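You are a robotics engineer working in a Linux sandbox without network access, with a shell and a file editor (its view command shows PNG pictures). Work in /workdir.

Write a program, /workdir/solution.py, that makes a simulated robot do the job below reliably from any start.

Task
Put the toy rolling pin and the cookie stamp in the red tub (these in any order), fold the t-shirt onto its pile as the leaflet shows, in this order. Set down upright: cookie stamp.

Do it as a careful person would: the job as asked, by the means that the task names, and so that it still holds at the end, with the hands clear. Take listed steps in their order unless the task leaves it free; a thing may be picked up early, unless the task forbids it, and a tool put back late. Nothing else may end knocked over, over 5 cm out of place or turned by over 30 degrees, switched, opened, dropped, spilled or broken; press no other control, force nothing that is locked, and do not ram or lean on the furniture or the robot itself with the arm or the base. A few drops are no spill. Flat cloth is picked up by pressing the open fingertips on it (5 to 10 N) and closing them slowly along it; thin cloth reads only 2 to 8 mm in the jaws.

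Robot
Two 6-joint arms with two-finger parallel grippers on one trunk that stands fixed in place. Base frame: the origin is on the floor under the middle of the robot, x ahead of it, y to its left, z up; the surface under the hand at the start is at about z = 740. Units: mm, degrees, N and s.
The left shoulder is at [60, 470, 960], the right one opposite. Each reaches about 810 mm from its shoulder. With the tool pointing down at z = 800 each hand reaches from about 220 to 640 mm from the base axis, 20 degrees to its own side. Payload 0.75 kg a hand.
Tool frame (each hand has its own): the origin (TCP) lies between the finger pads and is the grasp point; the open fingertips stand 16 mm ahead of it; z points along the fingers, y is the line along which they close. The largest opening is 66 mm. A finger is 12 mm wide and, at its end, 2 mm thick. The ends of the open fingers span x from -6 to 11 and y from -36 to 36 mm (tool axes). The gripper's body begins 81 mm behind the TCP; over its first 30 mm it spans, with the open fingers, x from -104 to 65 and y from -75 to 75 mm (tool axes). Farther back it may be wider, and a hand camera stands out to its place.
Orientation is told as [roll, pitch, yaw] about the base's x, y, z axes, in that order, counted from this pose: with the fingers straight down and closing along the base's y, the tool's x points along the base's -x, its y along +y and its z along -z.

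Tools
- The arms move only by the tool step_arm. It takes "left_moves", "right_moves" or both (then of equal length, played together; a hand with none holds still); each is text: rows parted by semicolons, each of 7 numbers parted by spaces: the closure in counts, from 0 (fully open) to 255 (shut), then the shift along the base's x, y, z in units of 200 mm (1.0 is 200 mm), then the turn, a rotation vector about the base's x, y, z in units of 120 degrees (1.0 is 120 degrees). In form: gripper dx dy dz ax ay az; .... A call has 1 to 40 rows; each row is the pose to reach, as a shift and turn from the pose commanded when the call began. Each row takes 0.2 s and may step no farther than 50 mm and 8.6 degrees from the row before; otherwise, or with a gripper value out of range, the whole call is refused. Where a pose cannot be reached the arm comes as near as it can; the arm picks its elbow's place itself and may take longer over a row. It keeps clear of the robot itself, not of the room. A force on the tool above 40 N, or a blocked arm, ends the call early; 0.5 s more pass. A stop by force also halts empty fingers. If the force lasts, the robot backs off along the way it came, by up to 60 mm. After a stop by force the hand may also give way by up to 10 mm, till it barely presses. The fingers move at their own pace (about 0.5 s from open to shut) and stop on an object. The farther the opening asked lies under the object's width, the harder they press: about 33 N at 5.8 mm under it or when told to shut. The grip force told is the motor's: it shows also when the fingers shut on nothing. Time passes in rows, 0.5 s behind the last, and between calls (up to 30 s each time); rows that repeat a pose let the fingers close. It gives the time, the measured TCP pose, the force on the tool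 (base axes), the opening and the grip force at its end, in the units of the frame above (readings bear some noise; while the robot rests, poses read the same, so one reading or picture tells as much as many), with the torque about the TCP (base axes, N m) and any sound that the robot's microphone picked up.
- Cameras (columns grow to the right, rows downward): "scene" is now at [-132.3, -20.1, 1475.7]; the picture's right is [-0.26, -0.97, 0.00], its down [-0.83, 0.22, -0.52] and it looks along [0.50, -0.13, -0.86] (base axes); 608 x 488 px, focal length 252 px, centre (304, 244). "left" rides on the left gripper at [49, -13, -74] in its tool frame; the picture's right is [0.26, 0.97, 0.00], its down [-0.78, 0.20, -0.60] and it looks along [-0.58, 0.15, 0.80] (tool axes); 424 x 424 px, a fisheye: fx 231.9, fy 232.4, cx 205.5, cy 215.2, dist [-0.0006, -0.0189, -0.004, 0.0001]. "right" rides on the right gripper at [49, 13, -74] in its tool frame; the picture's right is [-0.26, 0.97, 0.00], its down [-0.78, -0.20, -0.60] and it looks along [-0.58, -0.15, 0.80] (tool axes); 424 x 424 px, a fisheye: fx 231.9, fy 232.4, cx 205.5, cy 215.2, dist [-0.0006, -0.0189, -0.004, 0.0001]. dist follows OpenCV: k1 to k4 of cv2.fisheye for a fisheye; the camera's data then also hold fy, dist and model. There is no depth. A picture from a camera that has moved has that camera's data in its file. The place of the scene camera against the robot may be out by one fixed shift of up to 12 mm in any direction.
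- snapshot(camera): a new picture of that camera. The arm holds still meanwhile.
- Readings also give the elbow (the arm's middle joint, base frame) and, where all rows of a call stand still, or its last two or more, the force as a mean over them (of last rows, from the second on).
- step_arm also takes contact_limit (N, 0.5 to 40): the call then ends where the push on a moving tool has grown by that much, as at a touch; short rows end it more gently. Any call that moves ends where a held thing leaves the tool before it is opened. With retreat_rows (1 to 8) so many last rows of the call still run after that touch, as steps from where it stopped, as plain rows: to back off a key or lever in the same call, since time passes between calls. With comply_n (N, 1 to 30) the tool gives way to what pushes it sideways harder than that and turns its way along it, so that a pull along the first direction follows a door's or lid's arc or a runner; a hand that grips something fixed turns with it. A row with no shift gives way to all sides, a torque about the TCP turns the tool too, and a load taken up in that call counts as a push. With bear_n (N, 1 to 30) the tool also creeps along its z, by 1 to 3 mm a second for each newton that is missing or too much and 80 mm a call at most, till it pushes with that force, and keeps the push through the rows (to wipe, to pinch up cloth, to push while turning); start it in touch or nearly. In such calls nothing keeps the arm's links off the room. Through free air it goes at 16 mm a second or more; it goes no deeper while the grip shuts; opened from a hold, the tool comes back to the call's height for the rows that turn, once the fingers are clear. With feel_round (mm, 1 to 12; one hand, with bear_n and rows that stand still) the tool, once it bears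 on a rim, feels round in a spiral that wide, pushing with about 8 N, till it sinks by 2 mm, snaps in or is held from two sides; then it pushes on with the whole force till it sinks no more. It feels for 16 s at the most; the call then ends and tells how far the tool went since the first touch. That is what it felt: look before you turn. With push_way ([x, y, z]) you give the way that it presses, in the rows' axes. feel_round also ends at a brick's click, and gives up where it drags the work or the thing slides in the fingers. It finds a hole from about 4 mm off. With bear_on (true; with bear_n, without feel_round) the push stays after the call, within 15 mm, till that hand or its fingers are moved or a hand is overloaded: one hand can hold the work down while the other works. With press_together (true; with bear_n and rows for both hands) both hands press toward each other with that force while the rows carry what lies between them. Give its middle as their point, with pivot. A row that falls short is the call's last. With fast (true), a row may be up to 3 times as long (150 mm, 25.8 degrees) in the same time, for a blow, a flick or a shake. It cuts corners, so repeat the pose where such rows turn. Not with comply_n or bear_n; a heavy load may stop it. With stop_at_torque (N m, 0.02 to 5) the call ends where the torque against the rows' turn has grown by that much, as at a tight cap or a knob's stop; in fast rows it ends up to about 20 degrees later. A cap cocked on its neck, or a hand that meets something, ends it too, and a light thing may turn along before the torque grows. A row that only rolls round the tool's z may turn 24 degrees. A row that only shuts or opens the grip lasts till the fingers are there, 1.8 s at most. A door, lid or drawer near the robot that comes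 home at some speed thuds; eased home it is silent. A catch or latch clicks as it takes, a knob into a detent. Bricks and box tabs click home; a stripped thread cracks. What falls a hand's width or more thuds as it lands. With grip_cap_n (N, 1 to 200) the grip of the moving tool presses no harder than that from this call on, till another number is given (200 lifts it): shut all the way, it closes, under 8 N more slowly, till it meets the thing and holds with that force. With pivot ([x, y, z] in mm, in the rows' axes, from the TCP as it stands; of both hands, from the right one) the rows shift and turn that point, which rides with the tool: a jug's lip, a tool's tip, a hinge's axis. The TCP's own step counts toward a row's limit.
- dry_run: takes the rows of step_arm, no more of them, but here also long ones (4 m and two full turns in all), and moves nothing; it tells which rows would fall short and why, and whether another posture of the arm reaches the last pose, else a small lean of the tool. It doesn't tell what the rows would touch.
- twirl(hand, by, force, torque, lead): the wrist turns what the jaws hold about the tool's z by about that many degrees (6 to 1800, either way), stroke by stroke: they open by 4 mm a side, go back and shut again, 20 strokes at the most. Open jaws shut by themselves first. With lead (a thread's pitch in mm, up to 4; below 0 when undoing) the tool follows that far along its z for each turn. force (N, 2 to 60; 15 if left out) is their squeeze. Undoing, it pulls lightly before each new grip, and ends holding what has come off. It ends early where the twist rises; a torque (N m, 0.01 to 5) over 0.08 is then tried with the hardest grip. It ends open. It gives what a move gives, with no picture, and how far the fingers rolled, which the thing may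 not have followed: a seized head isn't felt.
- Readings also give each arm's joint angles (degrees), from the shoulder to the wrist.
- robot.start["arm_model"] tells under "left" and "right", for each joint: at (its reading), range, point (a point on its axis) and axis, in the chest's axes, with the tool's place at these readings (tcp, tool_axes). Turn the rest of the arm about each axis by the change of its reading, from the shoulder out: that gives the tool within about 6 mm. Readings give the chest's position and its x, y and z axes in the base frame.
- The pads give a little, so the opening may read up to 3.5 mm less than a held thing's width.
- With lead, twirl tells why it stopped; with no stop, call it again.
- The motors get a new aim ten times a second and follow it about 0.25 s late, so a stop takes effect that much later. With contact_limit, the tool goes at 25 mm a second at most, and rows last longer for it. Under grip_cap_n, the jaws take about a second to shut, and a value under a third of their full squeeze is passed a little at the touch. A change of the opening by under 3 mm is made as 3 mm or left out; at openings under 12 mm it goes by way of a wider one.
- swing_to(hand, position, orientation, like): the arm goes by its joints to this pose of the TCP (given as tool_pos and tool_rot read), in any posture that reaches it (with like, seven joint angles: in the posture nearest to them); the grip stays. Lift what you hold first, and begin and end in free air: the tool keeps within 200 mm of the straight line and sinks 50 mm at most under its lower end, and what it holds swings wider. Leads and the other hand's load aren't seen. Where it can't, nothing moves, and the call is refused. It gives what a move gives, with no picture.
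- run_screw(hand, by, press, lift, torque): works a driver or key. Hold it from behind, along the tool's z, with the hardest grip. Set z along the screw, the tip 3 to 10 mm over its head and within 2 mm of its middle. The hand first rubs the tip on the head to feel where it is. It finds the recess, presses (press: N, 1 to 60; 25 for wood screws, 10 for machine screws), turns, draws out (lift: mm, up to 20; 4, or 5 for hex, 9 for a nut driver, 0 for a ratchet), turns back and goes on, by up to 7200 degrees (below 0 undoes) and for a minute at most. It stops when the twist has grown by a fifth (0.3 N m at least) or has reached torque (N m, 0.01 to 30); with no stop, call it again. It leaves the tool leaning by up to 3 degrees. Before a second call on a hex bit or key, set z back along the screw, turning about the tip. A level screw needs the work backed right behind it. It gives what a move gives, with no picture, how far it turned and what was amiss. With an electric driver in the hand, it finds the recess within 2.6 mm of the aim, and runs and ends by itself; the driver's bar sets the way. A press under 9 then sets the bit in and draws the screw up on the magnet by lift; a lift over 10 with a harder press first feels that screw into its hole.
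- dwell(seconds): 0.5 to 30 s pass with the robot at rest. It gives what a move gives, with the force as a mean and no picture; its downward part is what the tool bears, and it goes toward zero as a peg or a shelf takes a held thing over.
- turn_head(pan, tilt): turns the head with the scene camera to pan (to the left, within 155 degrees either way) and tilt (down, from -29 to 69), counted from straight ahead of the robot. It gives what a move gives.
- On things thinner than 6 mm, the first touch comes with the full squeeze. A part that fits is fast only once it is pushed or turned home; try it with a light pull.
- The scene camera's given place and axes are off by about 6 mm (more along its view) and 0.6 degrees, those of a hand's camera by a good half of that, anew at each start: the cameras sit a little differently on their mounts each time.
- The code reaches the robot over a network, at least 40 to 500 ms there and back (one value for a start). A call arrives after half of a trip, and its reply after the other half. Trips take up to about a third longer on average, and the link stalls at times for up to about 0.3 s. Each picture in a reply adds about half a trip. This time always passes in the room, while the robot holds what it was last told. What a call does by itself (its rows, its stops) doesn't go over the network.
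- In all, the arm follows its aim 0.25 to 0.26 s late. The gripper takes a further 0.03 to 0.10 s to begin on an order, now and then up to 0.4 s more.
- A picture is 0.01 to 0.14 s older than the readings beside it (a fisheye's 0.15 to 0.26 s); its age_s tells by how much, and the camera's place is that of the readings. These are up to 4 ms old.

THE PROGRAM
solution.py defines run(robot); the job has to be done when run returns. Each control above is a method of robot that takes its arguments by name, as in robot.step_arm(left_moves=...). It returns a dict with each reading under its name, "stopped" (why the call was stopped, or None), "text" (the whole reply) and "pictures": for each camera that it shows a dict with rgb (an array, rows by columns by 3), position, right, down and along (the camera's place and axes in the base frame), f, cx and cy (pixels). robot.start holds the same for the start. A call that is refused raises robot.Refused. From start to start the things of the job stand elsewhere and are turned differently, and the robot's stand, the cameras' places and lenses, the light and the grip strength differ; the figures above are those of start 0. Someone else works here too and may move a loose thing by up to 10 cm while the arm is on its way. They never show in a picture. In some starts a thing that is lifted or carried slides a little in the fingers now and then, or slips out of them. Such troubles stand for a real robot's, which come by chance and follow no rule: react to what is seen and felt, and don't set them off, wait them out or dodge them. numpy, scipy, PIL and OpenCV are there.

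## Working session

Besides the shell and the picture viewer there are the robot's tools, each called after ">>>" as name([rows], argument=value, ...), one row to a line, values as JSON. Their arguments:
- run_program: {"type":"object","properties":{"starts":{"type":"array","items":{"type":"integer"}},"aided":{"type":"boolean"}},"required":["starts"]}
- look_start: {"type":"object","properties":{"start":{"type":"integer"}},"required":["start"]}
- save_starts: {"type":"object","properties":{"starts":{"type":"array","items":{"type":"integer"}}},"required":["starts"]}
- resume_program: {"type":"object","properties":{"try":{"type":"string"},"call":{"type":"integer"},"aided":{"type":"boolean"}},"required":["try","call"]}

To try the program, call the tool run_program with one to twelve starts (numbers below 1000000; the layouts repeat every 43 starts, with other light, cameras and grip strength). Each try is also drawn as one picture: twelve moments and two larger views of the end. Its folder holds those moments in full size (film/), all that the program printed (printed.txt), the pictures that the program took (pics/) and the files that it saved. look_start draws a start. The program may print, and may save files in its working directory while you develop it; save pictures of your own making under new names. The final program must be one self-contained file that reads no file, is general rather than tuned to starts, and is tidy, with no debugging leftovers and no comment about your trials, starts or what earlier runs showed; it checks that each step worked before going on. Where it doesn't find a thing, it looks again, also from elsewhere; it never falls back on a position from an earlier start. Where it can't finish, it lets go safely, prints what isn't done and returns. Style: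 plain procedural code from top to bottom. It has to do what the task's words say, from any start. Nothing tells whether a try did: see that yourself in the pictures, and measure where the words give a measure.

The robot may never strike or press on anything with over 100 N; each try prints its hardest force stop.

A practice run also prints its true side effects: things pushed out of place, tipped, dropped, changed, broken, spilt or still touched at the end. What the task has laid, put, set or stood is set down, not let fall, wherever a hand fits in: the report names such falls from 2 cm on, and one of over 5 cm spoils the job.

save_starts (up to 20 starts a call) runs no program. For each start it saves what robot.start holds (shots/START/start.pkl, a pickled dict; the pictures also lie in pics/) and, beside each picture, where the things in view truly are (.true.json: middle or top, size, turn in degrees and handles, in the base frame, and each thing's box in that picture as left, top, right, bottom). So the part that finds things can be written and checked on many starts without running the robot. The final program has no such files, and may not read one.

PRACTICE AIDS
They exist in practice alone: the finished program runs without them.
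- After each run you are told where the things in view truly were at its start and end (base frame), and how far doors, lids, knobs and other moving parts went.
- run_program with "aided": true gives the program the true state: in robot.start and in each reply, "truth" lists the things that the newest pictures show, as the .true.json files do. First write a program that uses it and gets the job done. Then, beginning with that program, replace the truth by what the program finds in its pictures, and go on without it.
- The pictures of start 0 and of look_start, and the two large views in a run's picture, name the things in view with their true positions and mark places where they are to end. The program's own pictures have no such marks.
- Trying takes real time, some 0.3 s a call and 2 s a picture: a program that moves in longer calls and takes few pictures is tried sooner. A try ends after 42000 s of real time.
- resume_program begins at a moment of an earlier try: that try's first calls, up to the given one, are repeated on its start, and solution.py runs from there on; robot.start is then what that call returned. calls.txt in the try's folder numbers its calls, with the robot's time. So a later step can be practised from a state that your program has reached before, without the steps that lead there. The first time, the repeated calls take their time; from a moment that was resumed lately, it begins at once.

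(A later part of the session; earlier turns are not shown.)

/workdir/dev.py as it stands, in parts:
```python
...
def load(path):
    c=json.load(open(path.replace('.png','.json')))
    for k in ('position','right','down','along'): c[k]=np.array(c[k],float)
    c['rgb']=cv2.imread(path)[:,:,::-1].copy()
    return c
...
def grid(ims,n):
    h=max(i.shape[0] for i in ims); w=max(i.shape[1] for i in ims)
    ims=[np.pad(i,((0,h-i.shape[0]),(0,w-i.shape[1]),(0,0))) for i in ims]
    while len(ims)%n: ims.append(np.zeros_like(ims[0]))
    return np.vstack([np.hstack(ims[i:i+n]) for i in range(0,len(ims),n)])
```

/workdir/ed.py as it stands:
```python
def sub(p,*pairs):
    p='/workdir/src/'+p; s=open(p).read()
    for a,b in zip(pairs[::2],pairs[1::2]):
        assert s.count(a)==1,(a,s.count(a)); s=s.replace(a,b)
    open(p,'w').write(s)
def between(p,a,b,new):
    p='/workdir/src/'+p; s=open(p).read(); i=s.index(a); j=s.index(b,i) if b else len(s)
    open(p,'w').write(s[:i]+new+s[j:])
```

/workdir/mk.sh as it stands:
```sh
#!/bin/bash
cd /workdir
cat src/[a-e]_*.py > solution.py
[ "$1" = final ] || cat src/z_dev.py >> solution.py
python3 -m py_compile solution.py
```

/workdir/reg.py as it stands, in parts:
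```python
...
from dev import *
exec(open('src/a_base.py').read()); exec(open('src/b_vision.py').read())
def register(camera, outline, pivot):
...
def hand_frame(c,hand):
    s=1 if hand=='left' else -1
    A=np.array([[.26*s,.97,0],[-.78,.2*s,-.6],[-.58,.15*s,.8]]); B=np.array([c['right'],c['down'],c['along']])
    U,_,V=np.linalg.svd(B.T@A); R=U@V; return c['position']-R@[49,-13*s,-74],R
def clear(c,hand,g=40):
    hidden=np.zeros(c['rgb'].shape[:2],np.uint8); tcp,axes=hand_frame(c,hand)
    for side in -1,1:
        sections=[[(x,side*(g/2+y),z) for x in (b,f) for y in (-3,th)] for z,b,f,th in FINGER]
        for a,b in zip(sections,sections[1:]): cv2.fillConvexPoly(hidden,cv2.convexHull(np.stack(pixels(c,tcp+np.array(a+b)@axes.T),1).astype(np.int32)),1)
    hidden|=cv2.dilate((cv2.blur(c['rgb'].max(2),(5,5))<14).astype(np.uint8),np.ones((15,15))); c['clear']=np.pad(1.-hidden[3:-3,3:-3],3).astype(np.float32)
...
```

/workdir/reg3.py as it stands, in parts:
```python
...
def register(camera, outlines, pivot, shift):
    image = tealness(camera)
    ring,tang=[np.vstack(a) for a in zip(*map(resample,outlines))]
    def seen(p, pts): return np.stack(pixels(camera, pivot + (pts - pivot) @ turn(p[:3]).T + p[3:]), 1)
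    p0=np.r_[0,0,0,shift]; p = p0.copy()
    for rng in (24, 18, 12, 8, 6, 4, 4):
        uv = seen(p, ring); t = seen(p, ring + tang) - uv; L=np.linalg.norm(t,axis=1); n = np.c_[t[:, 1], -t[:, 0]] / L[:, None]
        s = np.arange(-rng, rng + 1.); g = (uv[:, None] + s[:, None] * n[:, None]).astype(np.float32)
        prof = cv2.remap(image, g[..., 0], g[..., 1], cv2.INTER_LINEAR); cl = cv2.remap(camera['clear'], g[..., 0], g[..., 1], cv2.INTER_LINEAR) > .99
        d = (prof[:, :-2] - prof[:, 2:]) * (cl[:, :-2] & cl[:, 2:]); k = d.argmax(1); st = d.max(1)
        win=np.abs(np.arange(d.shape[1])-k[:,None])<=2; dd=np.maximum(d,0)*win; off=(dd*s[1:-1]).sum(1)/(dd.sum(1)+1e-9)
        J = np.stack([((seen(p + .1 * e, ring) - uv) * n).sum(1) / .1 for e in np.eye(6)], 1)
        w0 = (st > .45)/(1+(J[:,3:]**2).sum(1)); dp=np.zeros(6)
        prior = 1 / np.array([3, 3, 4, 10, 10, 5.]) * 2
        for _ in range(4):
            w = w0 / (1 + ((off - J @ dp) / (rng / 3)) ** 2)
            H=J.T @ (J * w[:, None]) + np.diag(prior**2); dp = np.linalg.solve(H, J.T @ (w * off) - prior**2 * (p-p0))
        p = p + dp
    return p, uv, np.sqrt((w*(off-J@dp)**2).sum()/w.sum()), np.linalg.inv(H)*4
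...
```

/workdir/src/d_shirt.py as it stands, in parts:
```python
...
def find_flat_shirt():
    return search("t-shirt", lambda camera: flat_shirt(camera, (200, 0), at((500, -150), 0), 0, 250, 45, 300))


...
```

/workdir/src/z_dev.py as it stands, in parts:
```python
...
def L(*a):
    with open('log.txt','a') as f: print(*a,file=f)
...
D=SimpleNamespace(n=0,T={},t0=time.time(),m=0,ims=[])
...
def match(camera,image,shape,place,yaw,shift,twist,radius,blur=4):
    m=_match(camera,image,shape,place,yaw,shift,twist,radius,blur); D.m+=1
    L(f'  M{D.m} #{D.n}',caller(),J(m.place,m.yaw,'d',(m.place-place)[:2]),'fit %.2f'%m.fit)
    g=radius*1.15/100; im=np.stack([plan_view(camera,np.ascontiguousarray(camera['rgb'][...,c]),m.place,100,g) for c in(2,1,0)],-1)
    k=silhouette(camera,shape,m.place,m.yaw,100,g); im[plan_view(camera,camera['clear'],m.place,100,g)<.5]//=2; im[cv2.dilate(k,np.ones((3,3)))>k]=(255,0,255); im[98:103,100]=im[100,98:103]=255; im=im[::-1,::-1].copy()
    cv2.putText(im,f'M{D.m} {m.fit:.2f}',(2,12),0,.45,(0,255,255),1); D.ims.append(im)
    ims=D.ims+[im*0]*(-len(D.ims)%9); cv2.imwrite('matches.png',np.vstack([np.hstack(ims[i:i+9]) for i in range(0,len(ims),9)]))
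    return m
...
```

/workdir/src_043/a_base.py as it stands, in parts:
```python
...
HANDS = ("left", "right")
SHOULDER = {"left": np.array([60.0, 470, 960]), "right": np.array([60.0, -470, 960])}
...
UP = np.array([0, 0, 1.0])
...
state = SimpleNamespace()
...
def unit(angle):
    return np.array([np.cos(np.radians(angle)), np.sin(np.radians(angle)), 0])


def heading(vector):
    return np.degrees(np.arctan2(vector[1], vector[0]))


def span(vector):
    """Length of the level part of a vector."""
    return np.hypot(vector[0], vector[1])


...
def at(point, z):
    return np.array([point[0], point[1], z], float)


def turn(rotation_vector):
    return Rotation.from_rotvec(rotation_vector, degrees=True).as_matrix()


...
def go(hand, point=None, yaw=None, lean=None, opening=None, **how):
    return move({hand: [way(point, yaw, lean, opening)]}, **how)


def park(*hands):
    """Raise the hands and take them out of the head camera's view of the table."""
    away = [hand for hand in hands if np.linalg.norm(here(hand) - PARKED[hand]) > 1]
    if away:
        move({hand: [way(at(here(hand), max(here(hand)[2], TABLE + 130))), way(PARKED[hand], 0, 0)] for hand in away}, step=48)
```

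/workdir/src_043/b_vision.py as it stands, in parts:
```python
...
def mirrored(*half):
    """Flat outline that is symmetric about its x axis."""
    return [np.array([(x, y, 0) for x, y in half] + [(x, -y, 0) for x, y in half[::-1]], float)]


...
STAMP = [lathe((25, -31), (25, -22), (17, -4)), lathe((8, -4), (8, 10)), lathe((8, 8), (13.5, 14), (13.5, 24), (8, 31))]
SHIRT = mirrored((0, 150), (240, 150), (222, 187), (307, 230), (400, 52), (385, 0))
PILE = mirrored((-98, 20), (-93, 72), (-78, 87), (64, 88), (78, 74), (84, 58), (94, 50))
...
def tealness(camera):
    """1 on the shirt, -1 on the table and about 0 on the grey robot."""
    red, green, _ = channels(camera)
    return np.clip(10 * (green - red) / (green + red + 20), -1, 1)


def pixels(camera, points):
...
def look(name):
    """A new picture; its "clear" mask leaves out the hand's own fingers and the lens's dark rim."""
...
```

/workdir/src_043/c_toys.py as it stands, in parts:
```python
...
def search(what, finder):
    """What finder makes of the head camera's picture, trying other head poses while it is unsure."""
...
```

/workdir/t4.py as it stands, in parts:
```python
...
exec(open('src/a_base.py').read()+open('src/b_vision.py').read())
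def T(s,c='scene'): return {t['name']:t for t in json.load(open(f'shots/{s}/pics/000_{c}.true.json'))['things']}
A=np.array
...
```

View /workdir/v/a.png

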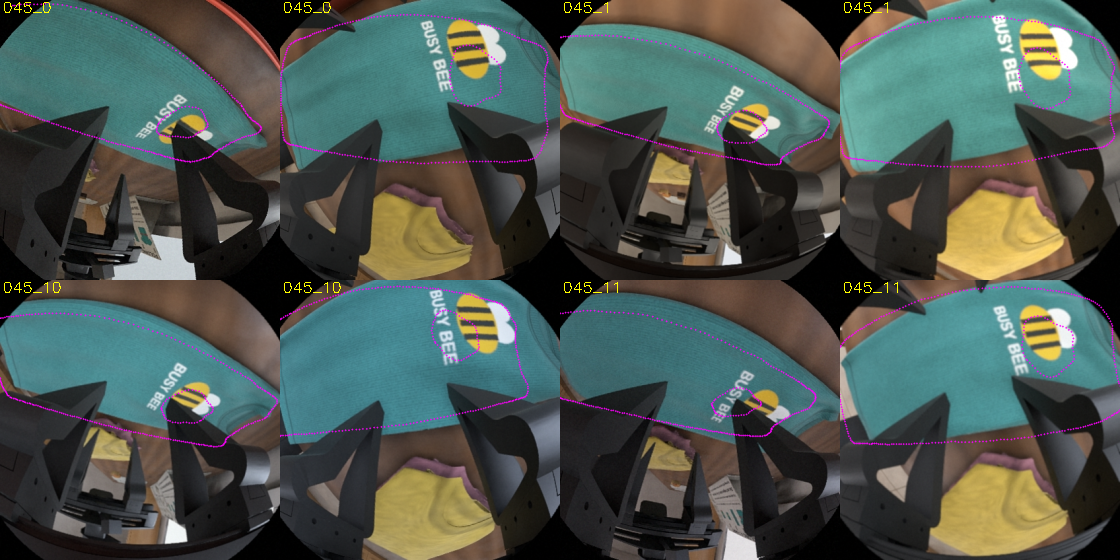

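```bash
cd /workdir; sed -i 's/d = (prof\[:, :-2\] - prof\[:, 2:\])/d = (prof[:, 2:] - prof[:, :-2])/' reg3.py; python3 reg3.py '045*' | sed -E 's/\[ +/[/g; s/  +/ /g'
```

```text
045_0 l roll -3.5 +-0.9 [-3.2 -3.6 -0.4] [-5 4 2] [11,-3] 0.9 [7.7] | r roll -1.4 +-0.4 [-3. -0.3 -0.9] [0 1 2] [0,-1] 0.8 [6.1] | 
045_1 l roll -2.1 +-0.4 [-0.4 -1.6 -1.1] [6 -2 -6] [1,-3] 0.9 [3.7, 6.2] | r roll 0.6 +-0.6 [2.4 1. 0.1] [9 0 4] [10,0] 0.8 [6.2] | 
045_10 l roll -3.2 +-0.4 [0.3 -2.4 -2.3] [3 1 -10] [-2,2] 0.9 [6.5] | r roll 1.7 +-0.7 [2. 2.2 -1.7] [7 0 5] [7,1] 0.6 [7.8] | 
045_11 l roll -2.3 +-0.5 [-6.2 -0.9 -0.3] [20 -3 -6] [16,-3] 0.9 [7.1] | r roll -2.1 +-0.4 [-0. -1.8 -0.4] [15 -3 -7] [16,-10] 0.9 [4.2, 6.1] | 
045_13 l roll -0.9 +-0.9 [-3. -1.3 -0.8] [-3 8 2] [14,1] 1.1 [6.7] | r roll 0.2 +-0.6 [2.1 0.5 -4.8] [11 4 6] [15,3] 0.7 [6.7] | 
045_15 l roll 0.4 +-0.6 [-2.4 1.7 0.3] [-1 -3 1] [-1,-5] 0.7 [7.4] | r roll -1.0 +-0.4 [-1. -0.3 0.3] [0 -2 -1] [-1,-5] 0.8 [6.1] | 
045_16 l roll -5.3 +-0.6 [-1. -2.5 2.6] [-13 -9 1] [-13,-12] 1.2 [7.3] | r roll -1.3 +-0.6 [-0.4 -0.1 -4.3] [0 1 5] [2,0] 0.9 [6.1] | 
045_19 l roll -0.7 +-0.4 [3.4 -1.2 2.2] [-8 14 -3] [-5,8] 1.0 [6.1] | r roll -4.1 +-0.4 [1.2 -3.9 0. ] [-7 -1 -3] [-5,-7] 0.7 [6.8] | 
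045_21 l roll -2.7 +-0.7 [1.1 -3.2 -6.6] [4 0 -6] [-3,-1] 1.0 [4.2, 3.1, 6.3] | r roll -3.8 +-0.4 [-2.6 -2.6 3.2] [-5 -1 -5] [-3,-12] 0.8 [7.8] | 
045_26 l roll -4.3 +-0.5 [-2.5 -3. 2.3] [-1 -2 -1] [0,-5] 0.8 [4.8, 3.6, 6.0] | r roll 2.0 +-0.9 [4.9 1.7 -4.3] [14 -4 3] [15,-1] 0.9 [7.2] | 
045_3 l roll -5.8 +-0.7 [-6.7 -3.6 -0.9] [8 -4 -7] [12,-5] 1.0 [6.9] | r roll -1.4 +-0.4 [-1.2 -0.7 1.4] [3 -2 -5] [1,-9] 0.8 [4.4, 6.0] | 
045_9 l roll -4.2 +-0.3 [-0.9 -3.2 -2.1] [13 4 -9] [6,5] 0.9 [5.9] | r roll 0.7 +-0.5 [0.2 1.5 -2.1] [6 1 -3] [3,2] 0.9 [7.0] | 
```

View /workdir/v/a.png

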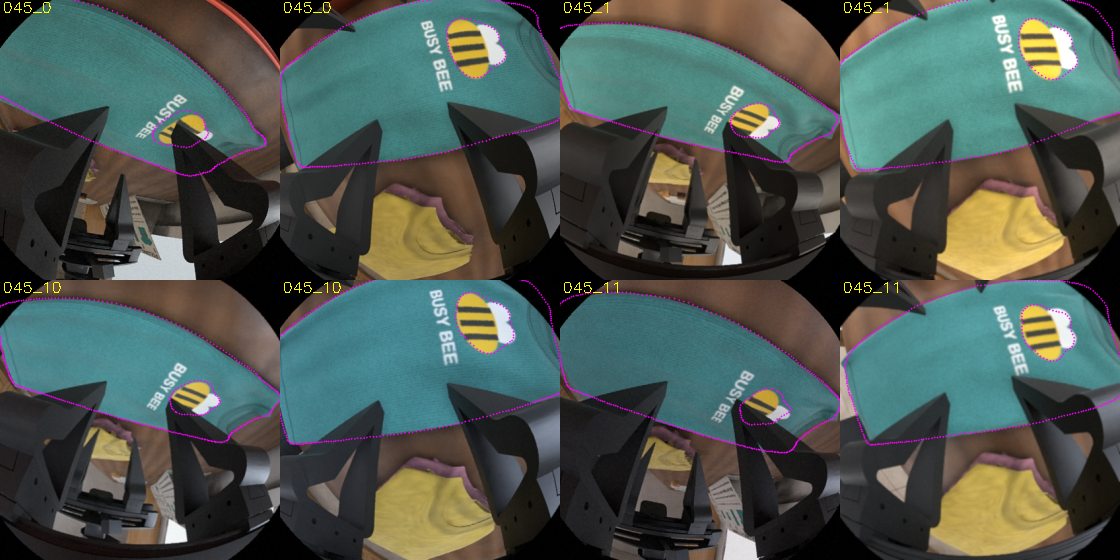

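```bash
cd /workdir; cat > default_job.txt <<'EOF'
s=find_flat_shirt(); L('SH',D.T['teal t-shirt'])
def shot(h,u,v,z,yaw,lean,ld):
    p=at(s.point(u,v),z); go(h,p+25*UP,yaw,lean*unit(ld),44,step=48); go(h,p); look(h); L('SHOT',h,list(state.reply[h+'_joint angles']),state.drag[h].tolist())
for a in ((260,40,880,15,18,15),(270,70,880,26,32,26),(200,-40,880,-90,20,90),(200,-60,930,-90,28,90),(120,0,960,0,0,0),(200,-50,960,45,0,0),(200,0,960,-45,0,0),(100,-80,900,30,20,30),(250,-100,950,0,-12,0),(200,50,900,90,20,90),(120,0,960,0,0,0)): shot('right',*a)
park('right')
for a in ((20,74,800,0,14,0),(20,74,860,0,14,0),(200,170,880,-90,25,-90),(200,190,940,-90,28,-90),(60,170,960,-30,0,0),(100,170,950,-70,10,-70),(60,120,950,10,10,-60),(250,200,920,-60,25,-45),(20,74,860,0,14,0)): shot('left',*a)
EOF
./mk.sh; python3 - <<'EOF'
import pickle; s=pickle.load(open('/workdir/shots/0/start.pkl','rb'))
for j in s['arm_model']['right']['joints'] if 'joints' in s['arm_model']['right'] else [s['arm_model']['right']]: print(j)
EOF
```

```text
{'at': [41.13, 9.62, 0.0, 83.25, 0.04, 87.66, 40.87], 'range': [[-175.0, 175.0], [-104.0, 70.0], [0.0, 0.0], [2.0, 178.0], [-175.0, 175.0], [-105.0, 126.0], [-175.0, 175.0]], 'point': [[60.0, -470.0, -48.0], [60.0, -470.0, 0.0], [60.0, -470.0, 0.0], [142.0, -398.4, 285.8], [292.5, -267.0, 275.8], [367.7, -201.3, 270.8], [366.9, -201.9, 166.1]], 'axis': [[0.0, 0.0, 1.0], [-0.6577, 0.7533, 0.0], [0.0, 0.0, 0.0], [-0.6577, 0.7533, 0.0], [0.7523, 0.6569, -0.0501], [-0.6577, 0.7533, 0.0007], [-0.0075, -0.0056, -1.0]], 'slides': [False, False, False, False, False, False, False], 'tcp': [366.3, -202.4, 71.1], 'tool_axes': [[-1.0, -0.0036, 0.0067], [-0.0036, 1.0, -0.0055], [-0.0067, -0.0056, -1.0]]}
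```

>>> run_program(starts=[26,21,1,3], aided=true)

```text
start 26: the program ran to its end; ended at 85 s after 63 calls; force stops 0; side effects: none; picture: runs/046_start26/film.png
truly, at the start (base frame, mm): toy rolling pin middle [313.0, 90.0, 756.0], turned -92.0 degrees; kid tub top [505.0, 210.0, 744.0], turned -90.0 degrees; cookie stamp middle [445.0, 102.0, 771.0], turned -78.0 degrees; teal t-shirt middle [505.0, -140.0, 742.0], its own corners (two of the hem, then the upper outer ends) [[287.0, -7.0, 742.0], [314.0, -307.0, 743.0], [626.0, -360.0, 743.0], [586.0, 99.0, 743.0]], the middle of its top edge [684.0, -124.0, 742.0], 100% lying open; red tub middle [505.0, 210.0, 762.0], turned -90.0 degrees
truly, at the end (base frame, mm): toy rolling pin middle [313.0, 90.0, 756.0], turned -92.0 degrees; kid tub top [505.0, 210.0, 744.0], turned -90.0 degrees; teal t-shirt middle [505.0, -140.0, 742.0], its own corners (two of the hem, then the upper outer ends) [[287.0, -7.0, 742.0], [314.0, -307.0, 743.0], [626.0, -360.0, 743.0], [586.0, 99.0, 743.0]], the middle of its top edge [684.0, -124.0, 742.0], 100% lying open; jam tart middle [365.0, -715.0, 750.0], turned -90.0 degrees; folded yellow t-shirt middle [403.0, -456.0, 770.0], turned -99.0 degrees; chocolate brownie middle [455.0, -715.0, 751.0], turned -95.0 degrees; honey bun middle [365.0, -800.0, 752.0], turned -90.0 degrees; folded pink t-shirt middle [408.0, -452.0, 750.0], turned -102.0 degrees; cake square middle [455.0, -800.0, 752.0], turned -86.0 degrees; red tub middle [505.0, 210.0, 762.0], turned -90.0 degrees; t-shirt leaflet middle [648.0, -613.0, 873.0], turned -91.0 degrees; white pastry box inner wall middle [440.0, -902.0, 741.0], turned to 0.0 degrees (shut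 90.0, open 0.0); white pastry box right front ear middle [334.0, -956.0, 741.0], turned to -0.0 degrees (shut 90.0, open 0.0); white pastry box wall top middle [440.0, -929.0, 741.0], turned to -0.0 degrees (shut 90.0, open 0.0); white pastry box front wall middle [440.0, -957.0, 741.0], turned to -0.0 degrees (shut 90.0, open 0.0)
truly, parts that move: white pastry box inner wall turns from 90 (shut) to 0 (open) degrees: 0 at the start, 0 to 0 on the way, 0 at the end; white pastry box right front ear turns from 90 (shut) to 0 (open) degrees: -0 at the start, -0 to -0 on the way, -0 at the end; white pastry box wall top turns from 90 (shut) to 0 (open) degrees: -0 at the start, -0 to -0 on the way, -0 at the end; white pastry box front wall turns from 90 (shut) to 0 (open) degrees: -0 at the start, -0 to -0 on the way, -0 at the end

start 21: the program ran to its end; ended at 85 s after 63 calls; force stops 0; side effects: none; picture: runs/046_start21/film.png
truly, at the start (base frame, mm): toy rolling pin middle [382.0, 135.0, 756.0], turned -76.0 degrees; kid tub top [555.0, 110.0, 744.0], turned -90.0 degrees; cookie stamp middle [438.0, 4.0, 771.0], turned -82.0 degrees; teal t-shirt middle [555.0, -239.0, 742.0], its own corners (two of the hem, then the upper outer ends) [[337.0, -107.0, 742.0], [364.0, -407.0, 743.0], [676.0, -460.0, 743.0], [636.0, -1.0, 743.0]], the middle of its top edge [734.0, -224.0, 742.0], 100% lying open; red tub middle [555.0, 110.0, 762.0], turned -90.0 degrees
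truly, at the end (base frame, mm): toy rolling pin middle [382.0, 135.0, 756.0], turned -76.0 degrees; kid tub top [555.0, 110.0, 744.0], turned -90.0 degrees; cookie stamp middle [438.0, 4.0, 771.0], turned -82.0 degrees; teal t-shirt middle [555.0, -239.0, 742.0], its own corners (two of the hem, then the upper outer ends) [[337.0, -107.0, 742.0], [364.0, -407.0, 743.0], [676.0, -460.0, 743.0], [636.0, -1.0, 743.0]], the middle of its top edge [734.0, -224.0, 742.0], 100% lying open; folded yellow t-shirt middle [495.0, -591.0, 770.0], turned -112.0 degrees; folded pink t-shirt middle [498.0, -588.0, 750.0], turned -115.0 degrees; jam tart middle [415.0, -815.0, 750.0], turned -90.0 degrees; red tub middle [555.0, 110.0, 762.0], turned -90.0 degrees; chocolate brownie middle [505.0, -815.0, 751.0], turned -95.0 degrees; honey bun middle [415.0, -900.0, 752.0], turned -90.0 degrees; cake square middle [505.0, -900.0, 752.0], turned -86.0 degrees

start 1: the program ran to its end; ended at 77 s after 63 calls; force stops 0; side effects: none; picture: runs/046_start1/film.png
truly, at the start (base frame, mm): toy rolling pin middle [272.0, 189.0, 756.0], turned -98.0 degrees; kid tub top [455.0, 260.0, 744.0], turned -90.0 degrees; cookie stamp middle [387.0, 145.0, 771.0], turned -105.0 degrees; teal t-shirt middle [455.0, -90.0, 742.0], its own corners (two of the hem, then the upper outer ends) [[237.0, 43.0, 742.0], [264.0, -257.0, 743.0], [576.0, -310.0, 743.0], [536.0, 149.0, 743.0]], the middle of its top edge [634.0, -74.0, 742.0], 100% lying open; red tub middle [455.0, 260.0, 762.0], turned -90.0 degrees
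truly, at the end (base frame, mm): toy rolling pin middle [272.0, 189.0, 756.0], turned -98.0 degrees; cookie stamp middle [387.0, 145.0, 771.0], turned -105.0 degrees; teal t-shirt middle [455.0, -90.0, 742.0], its own corners (two of the hem, then the upper outer ends) [[237.0, 43.0, 742.0], [264.0, -257.0, 743.0], [576.0, -310.0, 743.0], [536.0, 149.0, 743.0]], the middle of its top edge [634.0, -74.0, 742.0], 100% lying open; jam tart middle [315.0, -665.0, 750.0], turned -90.0 degrees; chocolate brownie middle [405.0, -665.0, 751.0], turned -95.0 degrees; honey bun middle [315.0, -750.0, 752.0], turned -90.0 degrees; cake square middle [405.0, -750.0, 752.0], turned -86.0 degrees; folded yellow t-shirt middle [383.0, -456.0, 770.0], turned -81.0 degrees; folded pink t-shirt middle [388.0, -447.0, 750.0], turned -83.0 degrees; white pastry box inner wall middle [390.0, -852.0, 741.0], turned to 0.0 degrees (shut 90.0, open 0.0); red tub middle [455.0, 260.0, 762.0], turned -90.0 degrees; white pastry box wall top middle [390.0, -879.0, 741.0], turned to -0.0 degrees (shut 90.0, open 0.0); white pastry box right front ear middle [284.0, -906.0, 741.0], turned to -0.0 degrees (shut 90.0, open 0.0); t-shirt leaflet middle [647.0, -561.0, 873.0], turned -91.0 degrees; white pastry box front wall middle [390.0, -907.0, 741.0], turned to -0.0 degrees (shut 90.0, open 0.0); white pastry box left front ear middle [496.0, -906.0, 741.0], turned to -0.0 degrees (shut 90.0, open 0.0)
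truly, parts that move: white pastry box inner wall turns from 90 (shut) to 0 (open) degrees: 0 at the start, 0 to 0 on the way, 0 at the end; white pastry box wall top turns from 90 (shut) to 0 (open) degrees: -0 at the start, -0 to -0 on the way, -0 at the end; white pastry box right front ear turns from 90 (shut) to 0 (open) degrees: -0 at the start, -0 to -0 on the way, -0 at the end; white pastry box front wall turns from 90 (shut) to 0 (open) degrees: -0 at the start, -0 to -0 on the way, -0 at the end; white pastry box left front ear turns from 90 (shut) to 0 (open) degrees: -0 at the start, -0 to -0 on the way, -0 at the end

start 3: the program ran to its end; ended at 86 s after 63 calls; force stops 0; side effects: none; picture: runs/046_start3/film.png
truly, at the start (base frame, mm): toy rolling pin middle [371.0, 156.0, 756.0], turned 79.0 degrees; kid tub top [555.0, 160.0, 744.0], turned -90.0 degrees; cookie stamp middle [440.0, -7.0, 771.0], turned -114.0 degrees; teal t-shirt middle [555.0, -190.0, 742.0], its own corners (two of the hem, then the upper outer ends) [[337.0, -57.0, 742.0], [364.0, -357.0, 743.0], [676.0, -410.0, 743.0], [636.0, 49.0, 743.0]], the middle of its top edge [734.0, -174.0, 742.0], 100% lying open; red tub middle [555.0, 160.0, 762.0], turned -90.0 degrees
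truly, at the end (base frame, mm): toy rolling pin middle [371.0, 156.0, 756.0], turned 79.0 degrees; kid tub top [555.0, 160.0, 744.0], turned -90.0 degrees; cookie stamp middle [440.0, -7.0, 771.0], turned -114.0 degrees; teal t-shirt middle [555.0, -190.0, 742.0], its own corners (two of the hem, then the upper outer ends) [[337.0, -57.0, 742.0], [364.0, -357.0, 743.0], [676.0, -410.0, 743.0], [636.0, 49.0, 743.0]], the middle of its top edge [734.0, -174.0, 742.0], 100% lying open; folded yellow t-shirt middle [469.0, -518.0, 770.0], turned -108.0 degrees; jam tart middle [415.0, -765.0, 750.0], turned -90.0 degrees; folded pink t-shirt middle [472.0, -515.0, 750.0], turned -111.0 degrees; chocolate brownie middle [505.0, -765.0, 751.0], turned -95.0 degrees; honey bun middle [415.0, -850.0, 752.0], turned -90.0 degrees; red tub middle [555.0, 160.0, 762.0], turned -90.0 degrees; cake square middle [505.0, -850.0, 752.0], turned -86.0 degrees
```

```bash
cd /workdir; cat > reg4.py <<'EOF'
import warnings,ast; warnings.simplefilter('ignore')
from reg3 import *
np.set_printoptions(linewidth=200,suppress=True)
def axes_of(h,q):
    q1,q2,_,q4,q5,q6,q7=q; sgn=1
    az=q1 if h=='right' else -q1
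    n=unit(az+90); e=78.8-q2; el=SHOULDER[h]+306*(np.cos(np.radians(e))*unit(az)+np.sin(np.radians(e))*UP)
    return az,n,el
data={}; V=[]
SH=SHIRT[0] if len(sys.argv)<3 else mirrored(*eval(sys.argv[2]))[0]
for d in sorted(glob.glob('runs/'+sys.argv[1])):
    t=open(d+'/log.txt').read(); T=ast.literal_eval(re.search(r'^SH (.*)',t,re.M)[1]); oc=np.array(T['own_corners'])
    yaw=heading(oc[2]+oc[3]-oc[0]-oc[1]); org=at((oc[0]+oc[1])/2,742.5); o=(org+SH@turn(yaw*UP).T)[::-1]
    fs=[f for f in sorted(glob.glob(d+'/pics/*.png')) if 'scene' not in f and '000_' not in f]; S=re.findall(r'^SHOT (\w+) (\[.*?\]) (\[.*\])',t,re.M); rows=[]
    for f,(h,q,dr) in zip(fs,S):
        c=load(f); clear(c,h,44); tcp,R=hand_frame(c,h); tips=tcp+16*R[:,2]
        pv=at(c['position']+c['along']*(c['position'][2]-742)/-c['along'][2],743); m=match(c,tealness(c),[o-pv],pv,0,40,8,180)
        p,uv,res,C=register(c,[o],pv,m.place-pv); Q=turn(p[:3]); true=pv+(tips-pv-p[3:])@Q
        rows.append(dict(h=h,tips=tips,R=R,w=-p[:3],d=true-tips,res=res,q=json.loads(q),sd=np.sqrt(np.diag(C)),drag=json.loads(dr)))
        if len(V)<8 and len(rows) in(1,2,5,14):
            u,v=np.meshgrid(np.arange(420,-20,-1.),np.arange(250,-250,-1.),indexing='ij'); W=org+u[...,None]*unit(yaw)+v[...,None]*unit(yaw+90); a,b=pixels(c,pv+(W-pv)@Q.T+p[3:])
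            im=cv2.remap(c['rgb'][...,::-1].copy(),a.astype(np.float32),b.astype(np.float32),cv2.INTER_CUBIC); cv2.polylines(im,[np.round(np.c_[250-SH[:,1],420-SH[:,0]]).astype(np.int32)],True,(255,0,255)); V.append(im)
    data[d]=rows
pickle.dump(data,open('v/cal.pkl','wb')); cv2.imwrite('v/a.png',grid([V[1],V[2]],2))
for r in data[sorted(data)[int(os.environ.get('K',2))]]: print(r['h'][0],np.round(r['tips']).astype(int),'w',np.round(r['w'],1),'tool',np.round(r['w']@r['R'],1),'d',np.round(r['d']).astype(int),'%.1f'%r['res'],np.round(r['sd'][:3],1))
EOF
python3 reg4.py '046*' | sed -E 's/\[ +/[/g; s/  +/ /g'
```

```text
r [549 -92 876] w [-4.2 -1. 1.6] tool [3.7 0.1 -2.9] d [18 4 -4] 1.3 [0.5 0.6 0.4]
r [558 -60 881] w [-3.4 -3.3 5.9] tool [0.8 -1.5 -7.3] d [23 12 -18] 1.1 [0.9 1. 1. ]
r [497 -177 879] w [-3.2 -1.5 3.6] tool [-0.3 -3.2 -3.9] d [-3 0 -8] 0.4 [0.6 0.7 0.4]
r [499 -196 929] w [-4.4 0.1 3.9] tool [1.9 -4.4 -3.4] d [5 5 -10] 0.6 [0.6 0.5 0.3]
r [413 -144 959] w [-0.4 -3.2 1.5] tool [0.4 -3.2 -1.5] d [5 -17 -3] 0.5 [0.7 0.3 0.2]
r [500 -187 957] w [-1. -1.7 3.1] tool [2. -0.5 -3.1] d [17 -10 -10] 0.7 [0.5 0.4 0.2]
r [493 -133 960] w [-3.7 0.4 1.8] tool [2.9 -2.3 -1.9] d [15 1 -7] 0.8 [0.5 0.6 0.3]
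r [404 -225 898] w [-2.2 -2.5 5.5] tool [1.1 -1.1 -6.3] d [12 0 -3] 0.8 [0.4 0.2 0.3]
r [553 -231 951] w [-5.3 2.2 1.8] tool [5.4 2.3 -1.5] d [26 4 -10] 0.8 [0.6 0.7 0.2]
r [490 -85 900] w [-2. -1.2 2.7] tool [0.2 2. -2.9] d [19 0 -6] 1.0 [0.6 0.6 0.6]
r [413 -145 957] w [-0.4 -3.2 1.5] tool [0.4 -3.2 -1.5] d [6 -17 -2] 0.5 [0.7 0.3 0.2]
l [308 -79 799] w [0.2 1.7 -1.1] tool [0.1 1.7 1.1] d [1 11 0] 0.4 [0.6 0.6 0.3]
l [307 -75 851] w [0.3 1.7 -1.1] tool [-0.1 1.7 1.1] d [0 11 -1] 0.4 [0.6 0.4 0.3]
l [480 35 879] w [-0.4 2.7 -2.1] tool [3.3 -0.4 0.8] d [15 7 4] 0.8 [0.3 0.3 0.2]
l [475 55 938] w [-0.2 3. -2.3] tool [3.7 -0.2 0.7] d [18 6 5] 0.7 [0.3 0.4 0.2]
l [339 21 959] w [0.5 3.2 -1.7] tool [1.2 3. 1.7] d [4 7 11] 0.4 [0.8 1.2 0.3]
l [380 24 953] w [-0. 3.1 -1.4] tool [3.1 1.1 0.9] d [7 9 3] 0.8 [0.3 0.7 0.3]
l [342 -29 949] w [1.1 2.9 -1.9] tool [-1.5 2.9 1.5] d [3 4 4] 0.6 [0.5 0.6 0.2]
l [527 68 920] w [-0.4 -1. -0.6] tool [-0.3 -0.9 0.7] d [1 0 -14] 0.9 [0.9 0.9 0.4]
l [305 -76 842] w [0.3 1.8 -1.2] tool [0. 1.8 1.2] d [0 11 0] 0.4 [0.6 0.5 0.3]
```

View /workdir/v/a.png

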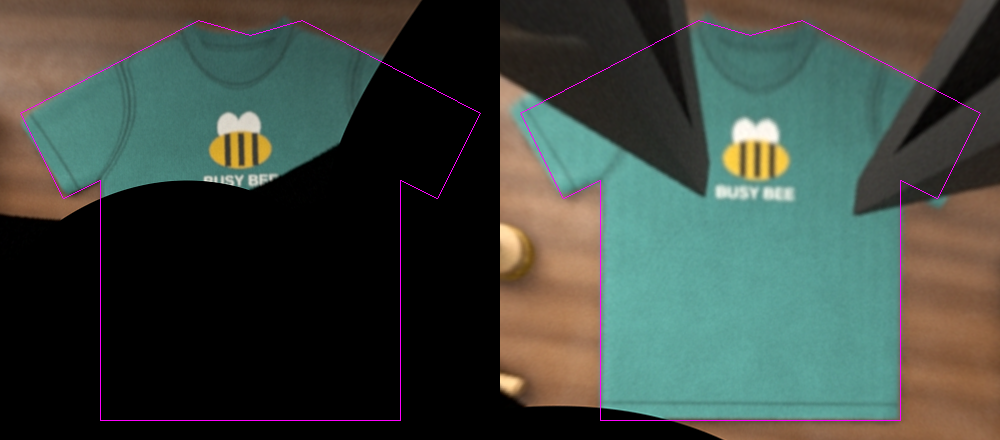

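```bash
cd /workdir; cat > avg.py <<'EOF'
import warnings; warnings.simplefilter('ignore')
from reg3 import *
SH=SHIRT[0] if len(sys.argv)<2 else mirrored(*eval(sys.argv[1]))[0]
acc=0; ws=0
for k in range(0,30):
  for nm in ('scene',):
    f=glob.glob(f'shots/{k}/pics/*{nm}.png')[0]; T=[t for t in (lambda j:j if isinstance(j,list) else j['things'])(json.load(open(f.replace('.png','.true.json')))) if t['name']=='teal t-shirt']
    if not T: continue
    oc=np.array(T[0]['own_corners']); yaw=heading(oc[2]+oc[3]-oc[0]-oc[1]); org=at((oc[0]+oc[1])/2,742.5); o=(org+SH@turn(yaw*UP).T)[::-1]
    c=load(f); c['clear']=np.ones(c['rgb'].shape[:2],np.float32); pv=org+200*unit(yaw); m=match(c,tealness(c),[o-pv],pv,0,40,0,250)
    u,v=np.meshgrid(np.arange(420,-20,-.5),np.arange(250,-250,-.5),indexing='ij'); W=org+u[...,None]*unit(yaw)+v[...,None]*unit(yaw+90)
    p,uv,res,C=register(c,[o],pv,m.place-pv); a,b=pixels(c,pv+(W-pv)@turn(p[:3]).T+p[3:])
    r,g,_=cv2.split(c['rgb'].astype(np.float32)); im=cv2.remap(g-r,a.astype(np.float32),b.astype(np.float32),cv2.INTER_CUBIC); hi,lo=np.percentile(im,85),np.percentile(im,12)
    acc=acc+np.clip((im-lo)/(hi-lo),0,1); ws+=1
A=acc/ws; A=A/np.percentile(A,80); cs=max(cv2.findContours((A>.5).astype(np.uint8),cv2.RETR_EXTERNAL,cv2.CHAIN_APPROX_NONE)[0],key=len)
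P_=cv2.approxPolyDP(cs,2.2,True)[:,0]; print(np.c_[420-P_[:,1]/2,250-P_[:,0]/2].tolist())
im=cv2.cvtColor(np.uint8(np.clip(A,0,1)*200),cv2.COLOR_GRAY2BGR); cv2.polylines(im,[np.round(2*np.c_[250-SH[:,1],420-SH[:,0]]).astype(np.int32)],True,(255,0,255)); cv2.imwrite('v/a.png',im[:450])
EOF
python3 avg.py
```

```text
[[306.0, 229.0], [300.5, 232.0], [295.0, 232.0], [289.0, 229.5], [238.0, 197.0], [224.5, 186.0], [223.5, 178.5], [231.0, 154.5], [230.5, 152.0], [226.5, 149.0], [10.0, 147.5], [4.5, 145.0], [2.5, 137.5], [3.0, -140.0], [5.5, -145.5], [10.5, -147.5], [105.0, -147.0], [224.0, -148.5], [230.0, -153.5], [230.0, -157.5], [221.5, -182.0], [222.5, -186.0], [226.5, -190.0], [291.0, -229.5], [298.0, -230.5], [305.0, -225.5], [333.5, -177.5], [340.5, -158.5], [349.0, -144.0], [354.0, -127.0], [361.5, -114.5], [380.5, -65.0], [392.0, -49.0], [392.0, -44.5], [387.0, -34.0], [382.5, -16.5], [382.5, 10.5], [387.0, 32.5], [394.5, 47.0], [394.0, 51.5], [385.0, 63.5], [371.5, 102.0], [351.5, 150.5], [322.5, 205.5]]
```

View /workdir/v/a.png

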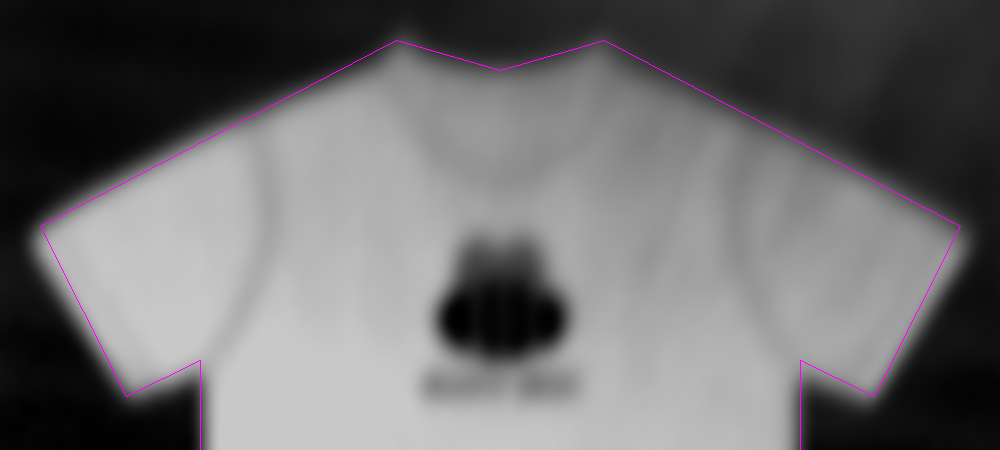

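```bash
cd /workdir; cat > avg2.py <<'EOF'
import warnings,ast; warnings.simplefilter('ignore')
from reg3 import *
half=np.array(eval(sys.argv[1]),float); items=[]
for d in sorted(glob.glob('runs/046*')):
    t=open(d+'/log.txt').read(); T=ast.literal_eval(re.search(r'^SH (.*)',t,re.M)[1]); oc=np.array(T['own_corners'])
    yaw=heading(oc[2]+oc[3]-oc[0]-oc[1]); org=at((oc[0]+oc[1])/2,742.5)
    for f in [f for f in sorted(glob.glob(d+'/pics/*.png')) if 'scene' not in f and '000_' not in f]:
        h='left' if 'left' in f else 'right'; c=load(f); clear(c,h,44); o=(org+mirrored(*half)[0]@turn(yaw*UP).T)[::-1]
        pv=at(c['position']+c['along']*(c['position'][2]-742)/-c['along'][2],743); m=match(c,tealness(c),[o-pv],pv,0,40,8,180); items.append((c,org,yaw,pv,m.place-pv))
u,v=np.meshgrid(np.arange(420,-20,-.5),np.arange(250,-250,-.5),indexing='ij')
for it in range(1):
    acc=0; ws=1e-9
    for c,org,yaw,pv,sh in items:
        o=(org+mirrored(*half)[0]@turn(yaw*UP).T)[::-1]; p,uv,res,C=register(c,[o],pv,sh)
        W=pv+(org+u[...,None]*unit(yaw)+v[...,None]*unit(yaw+90)-pv)@turn(p[:3]).T+p[3:]; a,b=[x.astype(np.float32) for x in pixels(c,W)]
        w=cv2.remap(cv2.erode(c['clear'],np.ones((7,7))),a,b,cv2.INTER_LINEAR)*np.abs(np.gradient(a,axis=0)*np.gradient(b,axis=1)-np.gradient(a,axis=1)*np.gradient(b,axis=0)).clip(0,.6)
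        acc=acc+w*cv2.remap(tealness(c),a,b,cv2.INTER_LINEAR); ws=ws+w
A=acc/ws; cs=max(cv2.findContours((A>0).astype(np.uint8),cv2.RETR_EXTERNAL,cv2.CHAIN_APPROX_NONE)[0],key=len)
P_=cv2.approxPolyDP(cs,1.6,True)[:,0]; print(str(np.c_[420-P_[:,1]/2,250-P_[:,0]/2].tolist()).replace('.0','').replace(' ',''))
EOF
python3 avg2.py '[(0,150),(238,150),(219,187),(300,237),(355,150),(385,72),(399,50),(389,28),(386,0)]'
```

```text
[[305,232.5],[301.5,235],[297.5,235],[292,232.5],[250,205.5],[231.5,195],[223,188.5],[221,185.5],[221,182.5],[233.5,153],[230.5,150.5],[213,149.5],[3,150],[1,148.5],[0,130.5],[0,-138],[1,-146],[3.5,-149.5],[230,-150],[233.5,-152],[233.5,-154],[221,-182],[220.5,-185.5],[222.5,-189],[296,-234],[301,-234.5],[310.5,-226.5],[339.5,-176.5],[359,-136],[387,-68],[391,-60.5],[399,-51],[399,-47.5],[394.5,-41],[389.5,-25],[387,-5.5],[387,10],[389.5,27.5],[392,37],[398,46],[399,50.5],[390,61],[369,115],[357,143.5],[347,163.5],[314,222]]
```

```bash
cd /workdir; python3 - <<'EOF'
from ed import *
sub('b_vision.py','SHIRT = mirrored((0, 150), (240, 150), (222, 187), (307, 230), (400, 52), (385, 0))','SHIRT = mirrored((0, 150), (235, 151), (219, 186), (299, 236), (311, 226), (340, 176), (359, 138), (389, 63), (400, 49), (391, 32), (387, 0))')
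EOF
python3 reg4.py '046*' | sed -E 's/\[ +/[/g; s/  +/ /g'
cat > jm.py <<'EOF'
import warnings; warnings.simplefilter('ignore')
from reg import *
np.set_printoptions(linewidth=200,suppress=True,precision=1)
data=pickle.load(open('v/cal.pkl','rb'))
def jac(h,tips,R):
    tcp=tips-16*R[:,2]; W=tcp-200*R[:,2]; w=W-SHOULDER[h]; out=span(w); Ln=min(np.linalg.norm(w),605.9); az=heading(w)
    e=np.arctan2(w[2],out)+np.arccos((306**2+Ln**2-300**2)/(2*306*Ln)); E=SHOULDER[h]+306*(np.cos(e)*unit(az)+np.sin(e)*UP); f=(W-E)/np.linalg.norm(W-E); n=unit(az+90); m=np.cross(f,R[:,2]); m/=np.linalg.norm(m)
    ax=[(UP,SHOULDER[h]),(n,SHOULDER[h]),(n,E),(f,W),(m,W),(R[:,2],W)]
    return np.array([np.r_[a,np.radians(np.cross(a,tips-p))] for a,p in ax]).T
for d,rows in data.items():
    for h in HANDS:
        rs=[r for r in rows if r['h']==h]; A=np.vstack([jac(h,r['tips'],r['R']) for r in rs]); y=np.concatenate([np.r_[r['w'],r['d']] for r in rs]); w=np.tile([1,1,1,.25,.25,.25],len(rs))
        for _ in range(5):
            x=np.linalg.lstsq(A*w[:,None],y*w,rcond=None)[0]; e=(y-A@x); w=np.tile([1,1,1,.25,.25,.25],len(rs)); w=w/np.sqrt(1+(e*w)**2)
        e=e.reshape(-1,6); print(d[9:],h[0],x,'rms',np.sqrt((e**2).mean(0)),'of',np.sqrt((y.reshape(-1,6)**2).mean(0)))
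        if len(sys.argv)>1 and sys.argv[1] in d: print(e)
EOF
python3 jm.py start26 | sed -E 's/\[ +/[/g; s/  +/ /g'
```

```text
r [549 -92 876] w [-3.8 -1.9 2. ] tool [3.4 -0.9 -3.2] d [13 3 -1] 0.6 [0.4 0.5 0.3]
r [558 -60 881] w [-4.9 -2.2 5.1] tool [2. 0.1 -7.1] d [15 26 -10] 1.1 [1.7 1.2 1.6]
r [497 -177 879] w [-3.2 -0.6 3.7] tool [0.7 -3.3 -3.6] d [2 0 -9] 0.4 [0.5 0.5 0.3]
r [499 -196 929] w [-3.6 -0.4 3.5] tool [1.3 -3.6 -3.2] d [1 1 -11] 0.4 [0.6 0.4 0.3]
r [413 -144 959] w [-2. -2.9 1.9] tool [2. -2.9 -1.9] d [7 -9 -3] 0.4 [0.7 0.3 0.2]
r [500 -187 957] w [-2.8 -1.9 2.4] tool [3.3 0.6 -2.4] d [14 -3 -6] 0.3 [0.4 0.3 0.2]
r [493 -133 960] w [-3.4 -0.8 1.6] tool [1.9 -2.9 -1.6] d [9 -2 -5] 0.4 [0.4 0.4 0.2]
r [404 -225 898] w [-2.9 -2.4 4.5] tool [2. -0.7 -5.5] d [10 2 -1] 0.5 [0.3 0.2 0.2]
r [553 -231 951] w [-4.1 -0.3 1.7] tool [4.1 -0.2 -1.6] d [14 -2 -9] 0.4 [0.5 0.7 0.2]
r [490 -85 900] w [-2.5 -2.1 2.5] tool [1.2 2.5 -3.1] d [13 4 -6] 0.6 [0.5 0.6 0.5]
r [413 -145 957] w [-2. -2.9 1.9] tool [2. -2.9 -1.9] d [7 -9 -1] 0.4 [0.7 0.3 0.2]
l [308 -79 799] w [0.9 2.1 -0.8] tool [-0.7 2.1 1. ] d [0 9 1] 0.3 [0.6 0.6 0.3]
l [307 -75 851] w [1.2 2.3 -0.8] tool [-1. 2.3 1.1] d [0 8 2] 0.3 [0.6 0.4 0.3]
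l [480 35 879] w [-1. 2.2 -1.6] tool [2.7 -0.9 0.5] d [9 7 1] 0.6 [0.2 0.3 0.2]
l [475 55 938] w [-0.9 2. -1.7] tool [2.6 -0.9 0.6] d [10 7 1] 0.6 [0.3 0.4 0.2]
l [339 21 959] w [0.2 3.5 -1.6] tool [1.5 3.2 1.7] d [5 9 11] 0.2 [0.7 1. 0.3]
l [380 24 953] w [0.2 3.2 -1.5] tool [3.1 1.3 1. ] d [8 9 6] 0.7 [0.2 0.6 0.2]
l [342 -29 949] w [1.3 2.8 -1.9] tool [-1.6 2.8 1.5] d [2 4 5] 0.4 [0.4 0.5 0.2]
l [527 68 920] w [-0.3 1. -1.1] tool [1.4 0.2 0.6] d [4 6 -4] 0.3 [0.8 0.8 0.4]
l [305 -76 842] w [1.1 2.3 -0.9] tool [-0.9 2.3 1.1] d [-1 8 3] 0.3 [0.6 0.4 0.3]
start1 l [1.3 -0.5 -0.2 -2.2 1.4 0.7] rms [0.5 0.8 0.2 5.2 2. 4.1] of [1. 2.3 1.2 4.8 6.7 6.8]
start1 r [0.2 0.3 -0.1 -1.4 -1.2 1.2] rms [0.9 0.8 0.8 5.5 3.7 1.9] of [1.2 1.7 1.2 8.7 3.2 2.6]
start21 l [1.8 -0.4 -0.7 -4.9 1.7 -1.6] rms [1.7 0.8 0.9 10.4 11.4 8.9] of [3.1 5.5 3.1 14.4 15.5 14.6]
start21 r [-0.6 0.3 -1. 1.9 0.3 2.7] rms [1.1 0.7 1.2 14.5 16.3 2.5] of [2. 1. 3.3 16.4 16.4 4.3]
start26 l [1.5 0.4 -1.6 -2.3 2.7 3. ] rms [0.4 0.7 0.2 4.9 1.7 3.8] of [0.9 2.5 1.4 5.7 7.4 4.9]
[[-0.5 -0.5 -0.4 -5. 0.7 -0.1]
 [-0.2 -0.3 -0.2 -5. -0.5 1.1]
 [0. 0.8 0.2 5.9 1.5 -4.2]
 [0.1 0.9 0.2 7. 1.1 -4.5]
 [0.1 0.7 0. 3.2 2.1 6.7]
 [0.2 0.8 0. 6.2 2.7 2.2]
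 [0.8 0.5 -0.3 -0.8 -2.8 1.9]
 [-0.5 -0.8 -0. 0.3 -1.9 -6.1]
 [-0.3 -0.3 -0.2 -5.5 -0.4 1.6]]
start26 r [1. 1.9 -2.4 -3.8 1. -1. ] rms [0.7 0.7 0.8 5.9 7.8 2.4] of [3.3 1.9 3. 10.6 9. 6.7]
[[-0.4 0.3 -0.2 7. 1.8 3.1]
 [-1.4 0.2 2.5 10.5 21.7 -5.5]
 [-0. 1. 0.2 -3.2 0.8 -0.4]
 [-0.2 1.1 0.1 -3. 2.1 -1.1]
 [1.1 -0.6 -0.4 -2.4 -9.2 0.8]
 [0.6 -0.2 0.5 6.8 -1.4 -1.3]
 [-0.2 1.2 -0. 3. -0.2 0.6]
 [0.3 -0.7 0.8 0.3 -2. -0. ]
 [-0.5 0.9 -0. 8.8 0.6 -2.6]
 [0.7 0.1 -0.3 7.8 3.6 2.8]
 [1. -0.7 -0.4 -2.4 -9. 2. ]]
start3 l [0.5 1.1 -3. -0.4 3.6 -1.1] rms [0.4 0.9 0.4 2.4 2.1 3.4] of [0.9 2.3 1.5 3.1 4.9 4.6]
start3 r [-1.2 -0.9 0.8 3. -1.8 -0.7] rms [1.4 1.3 0.5 5.1 12.7 9.9] of [3.3 1.3 1.1 8.2 11.9 9.8]
```

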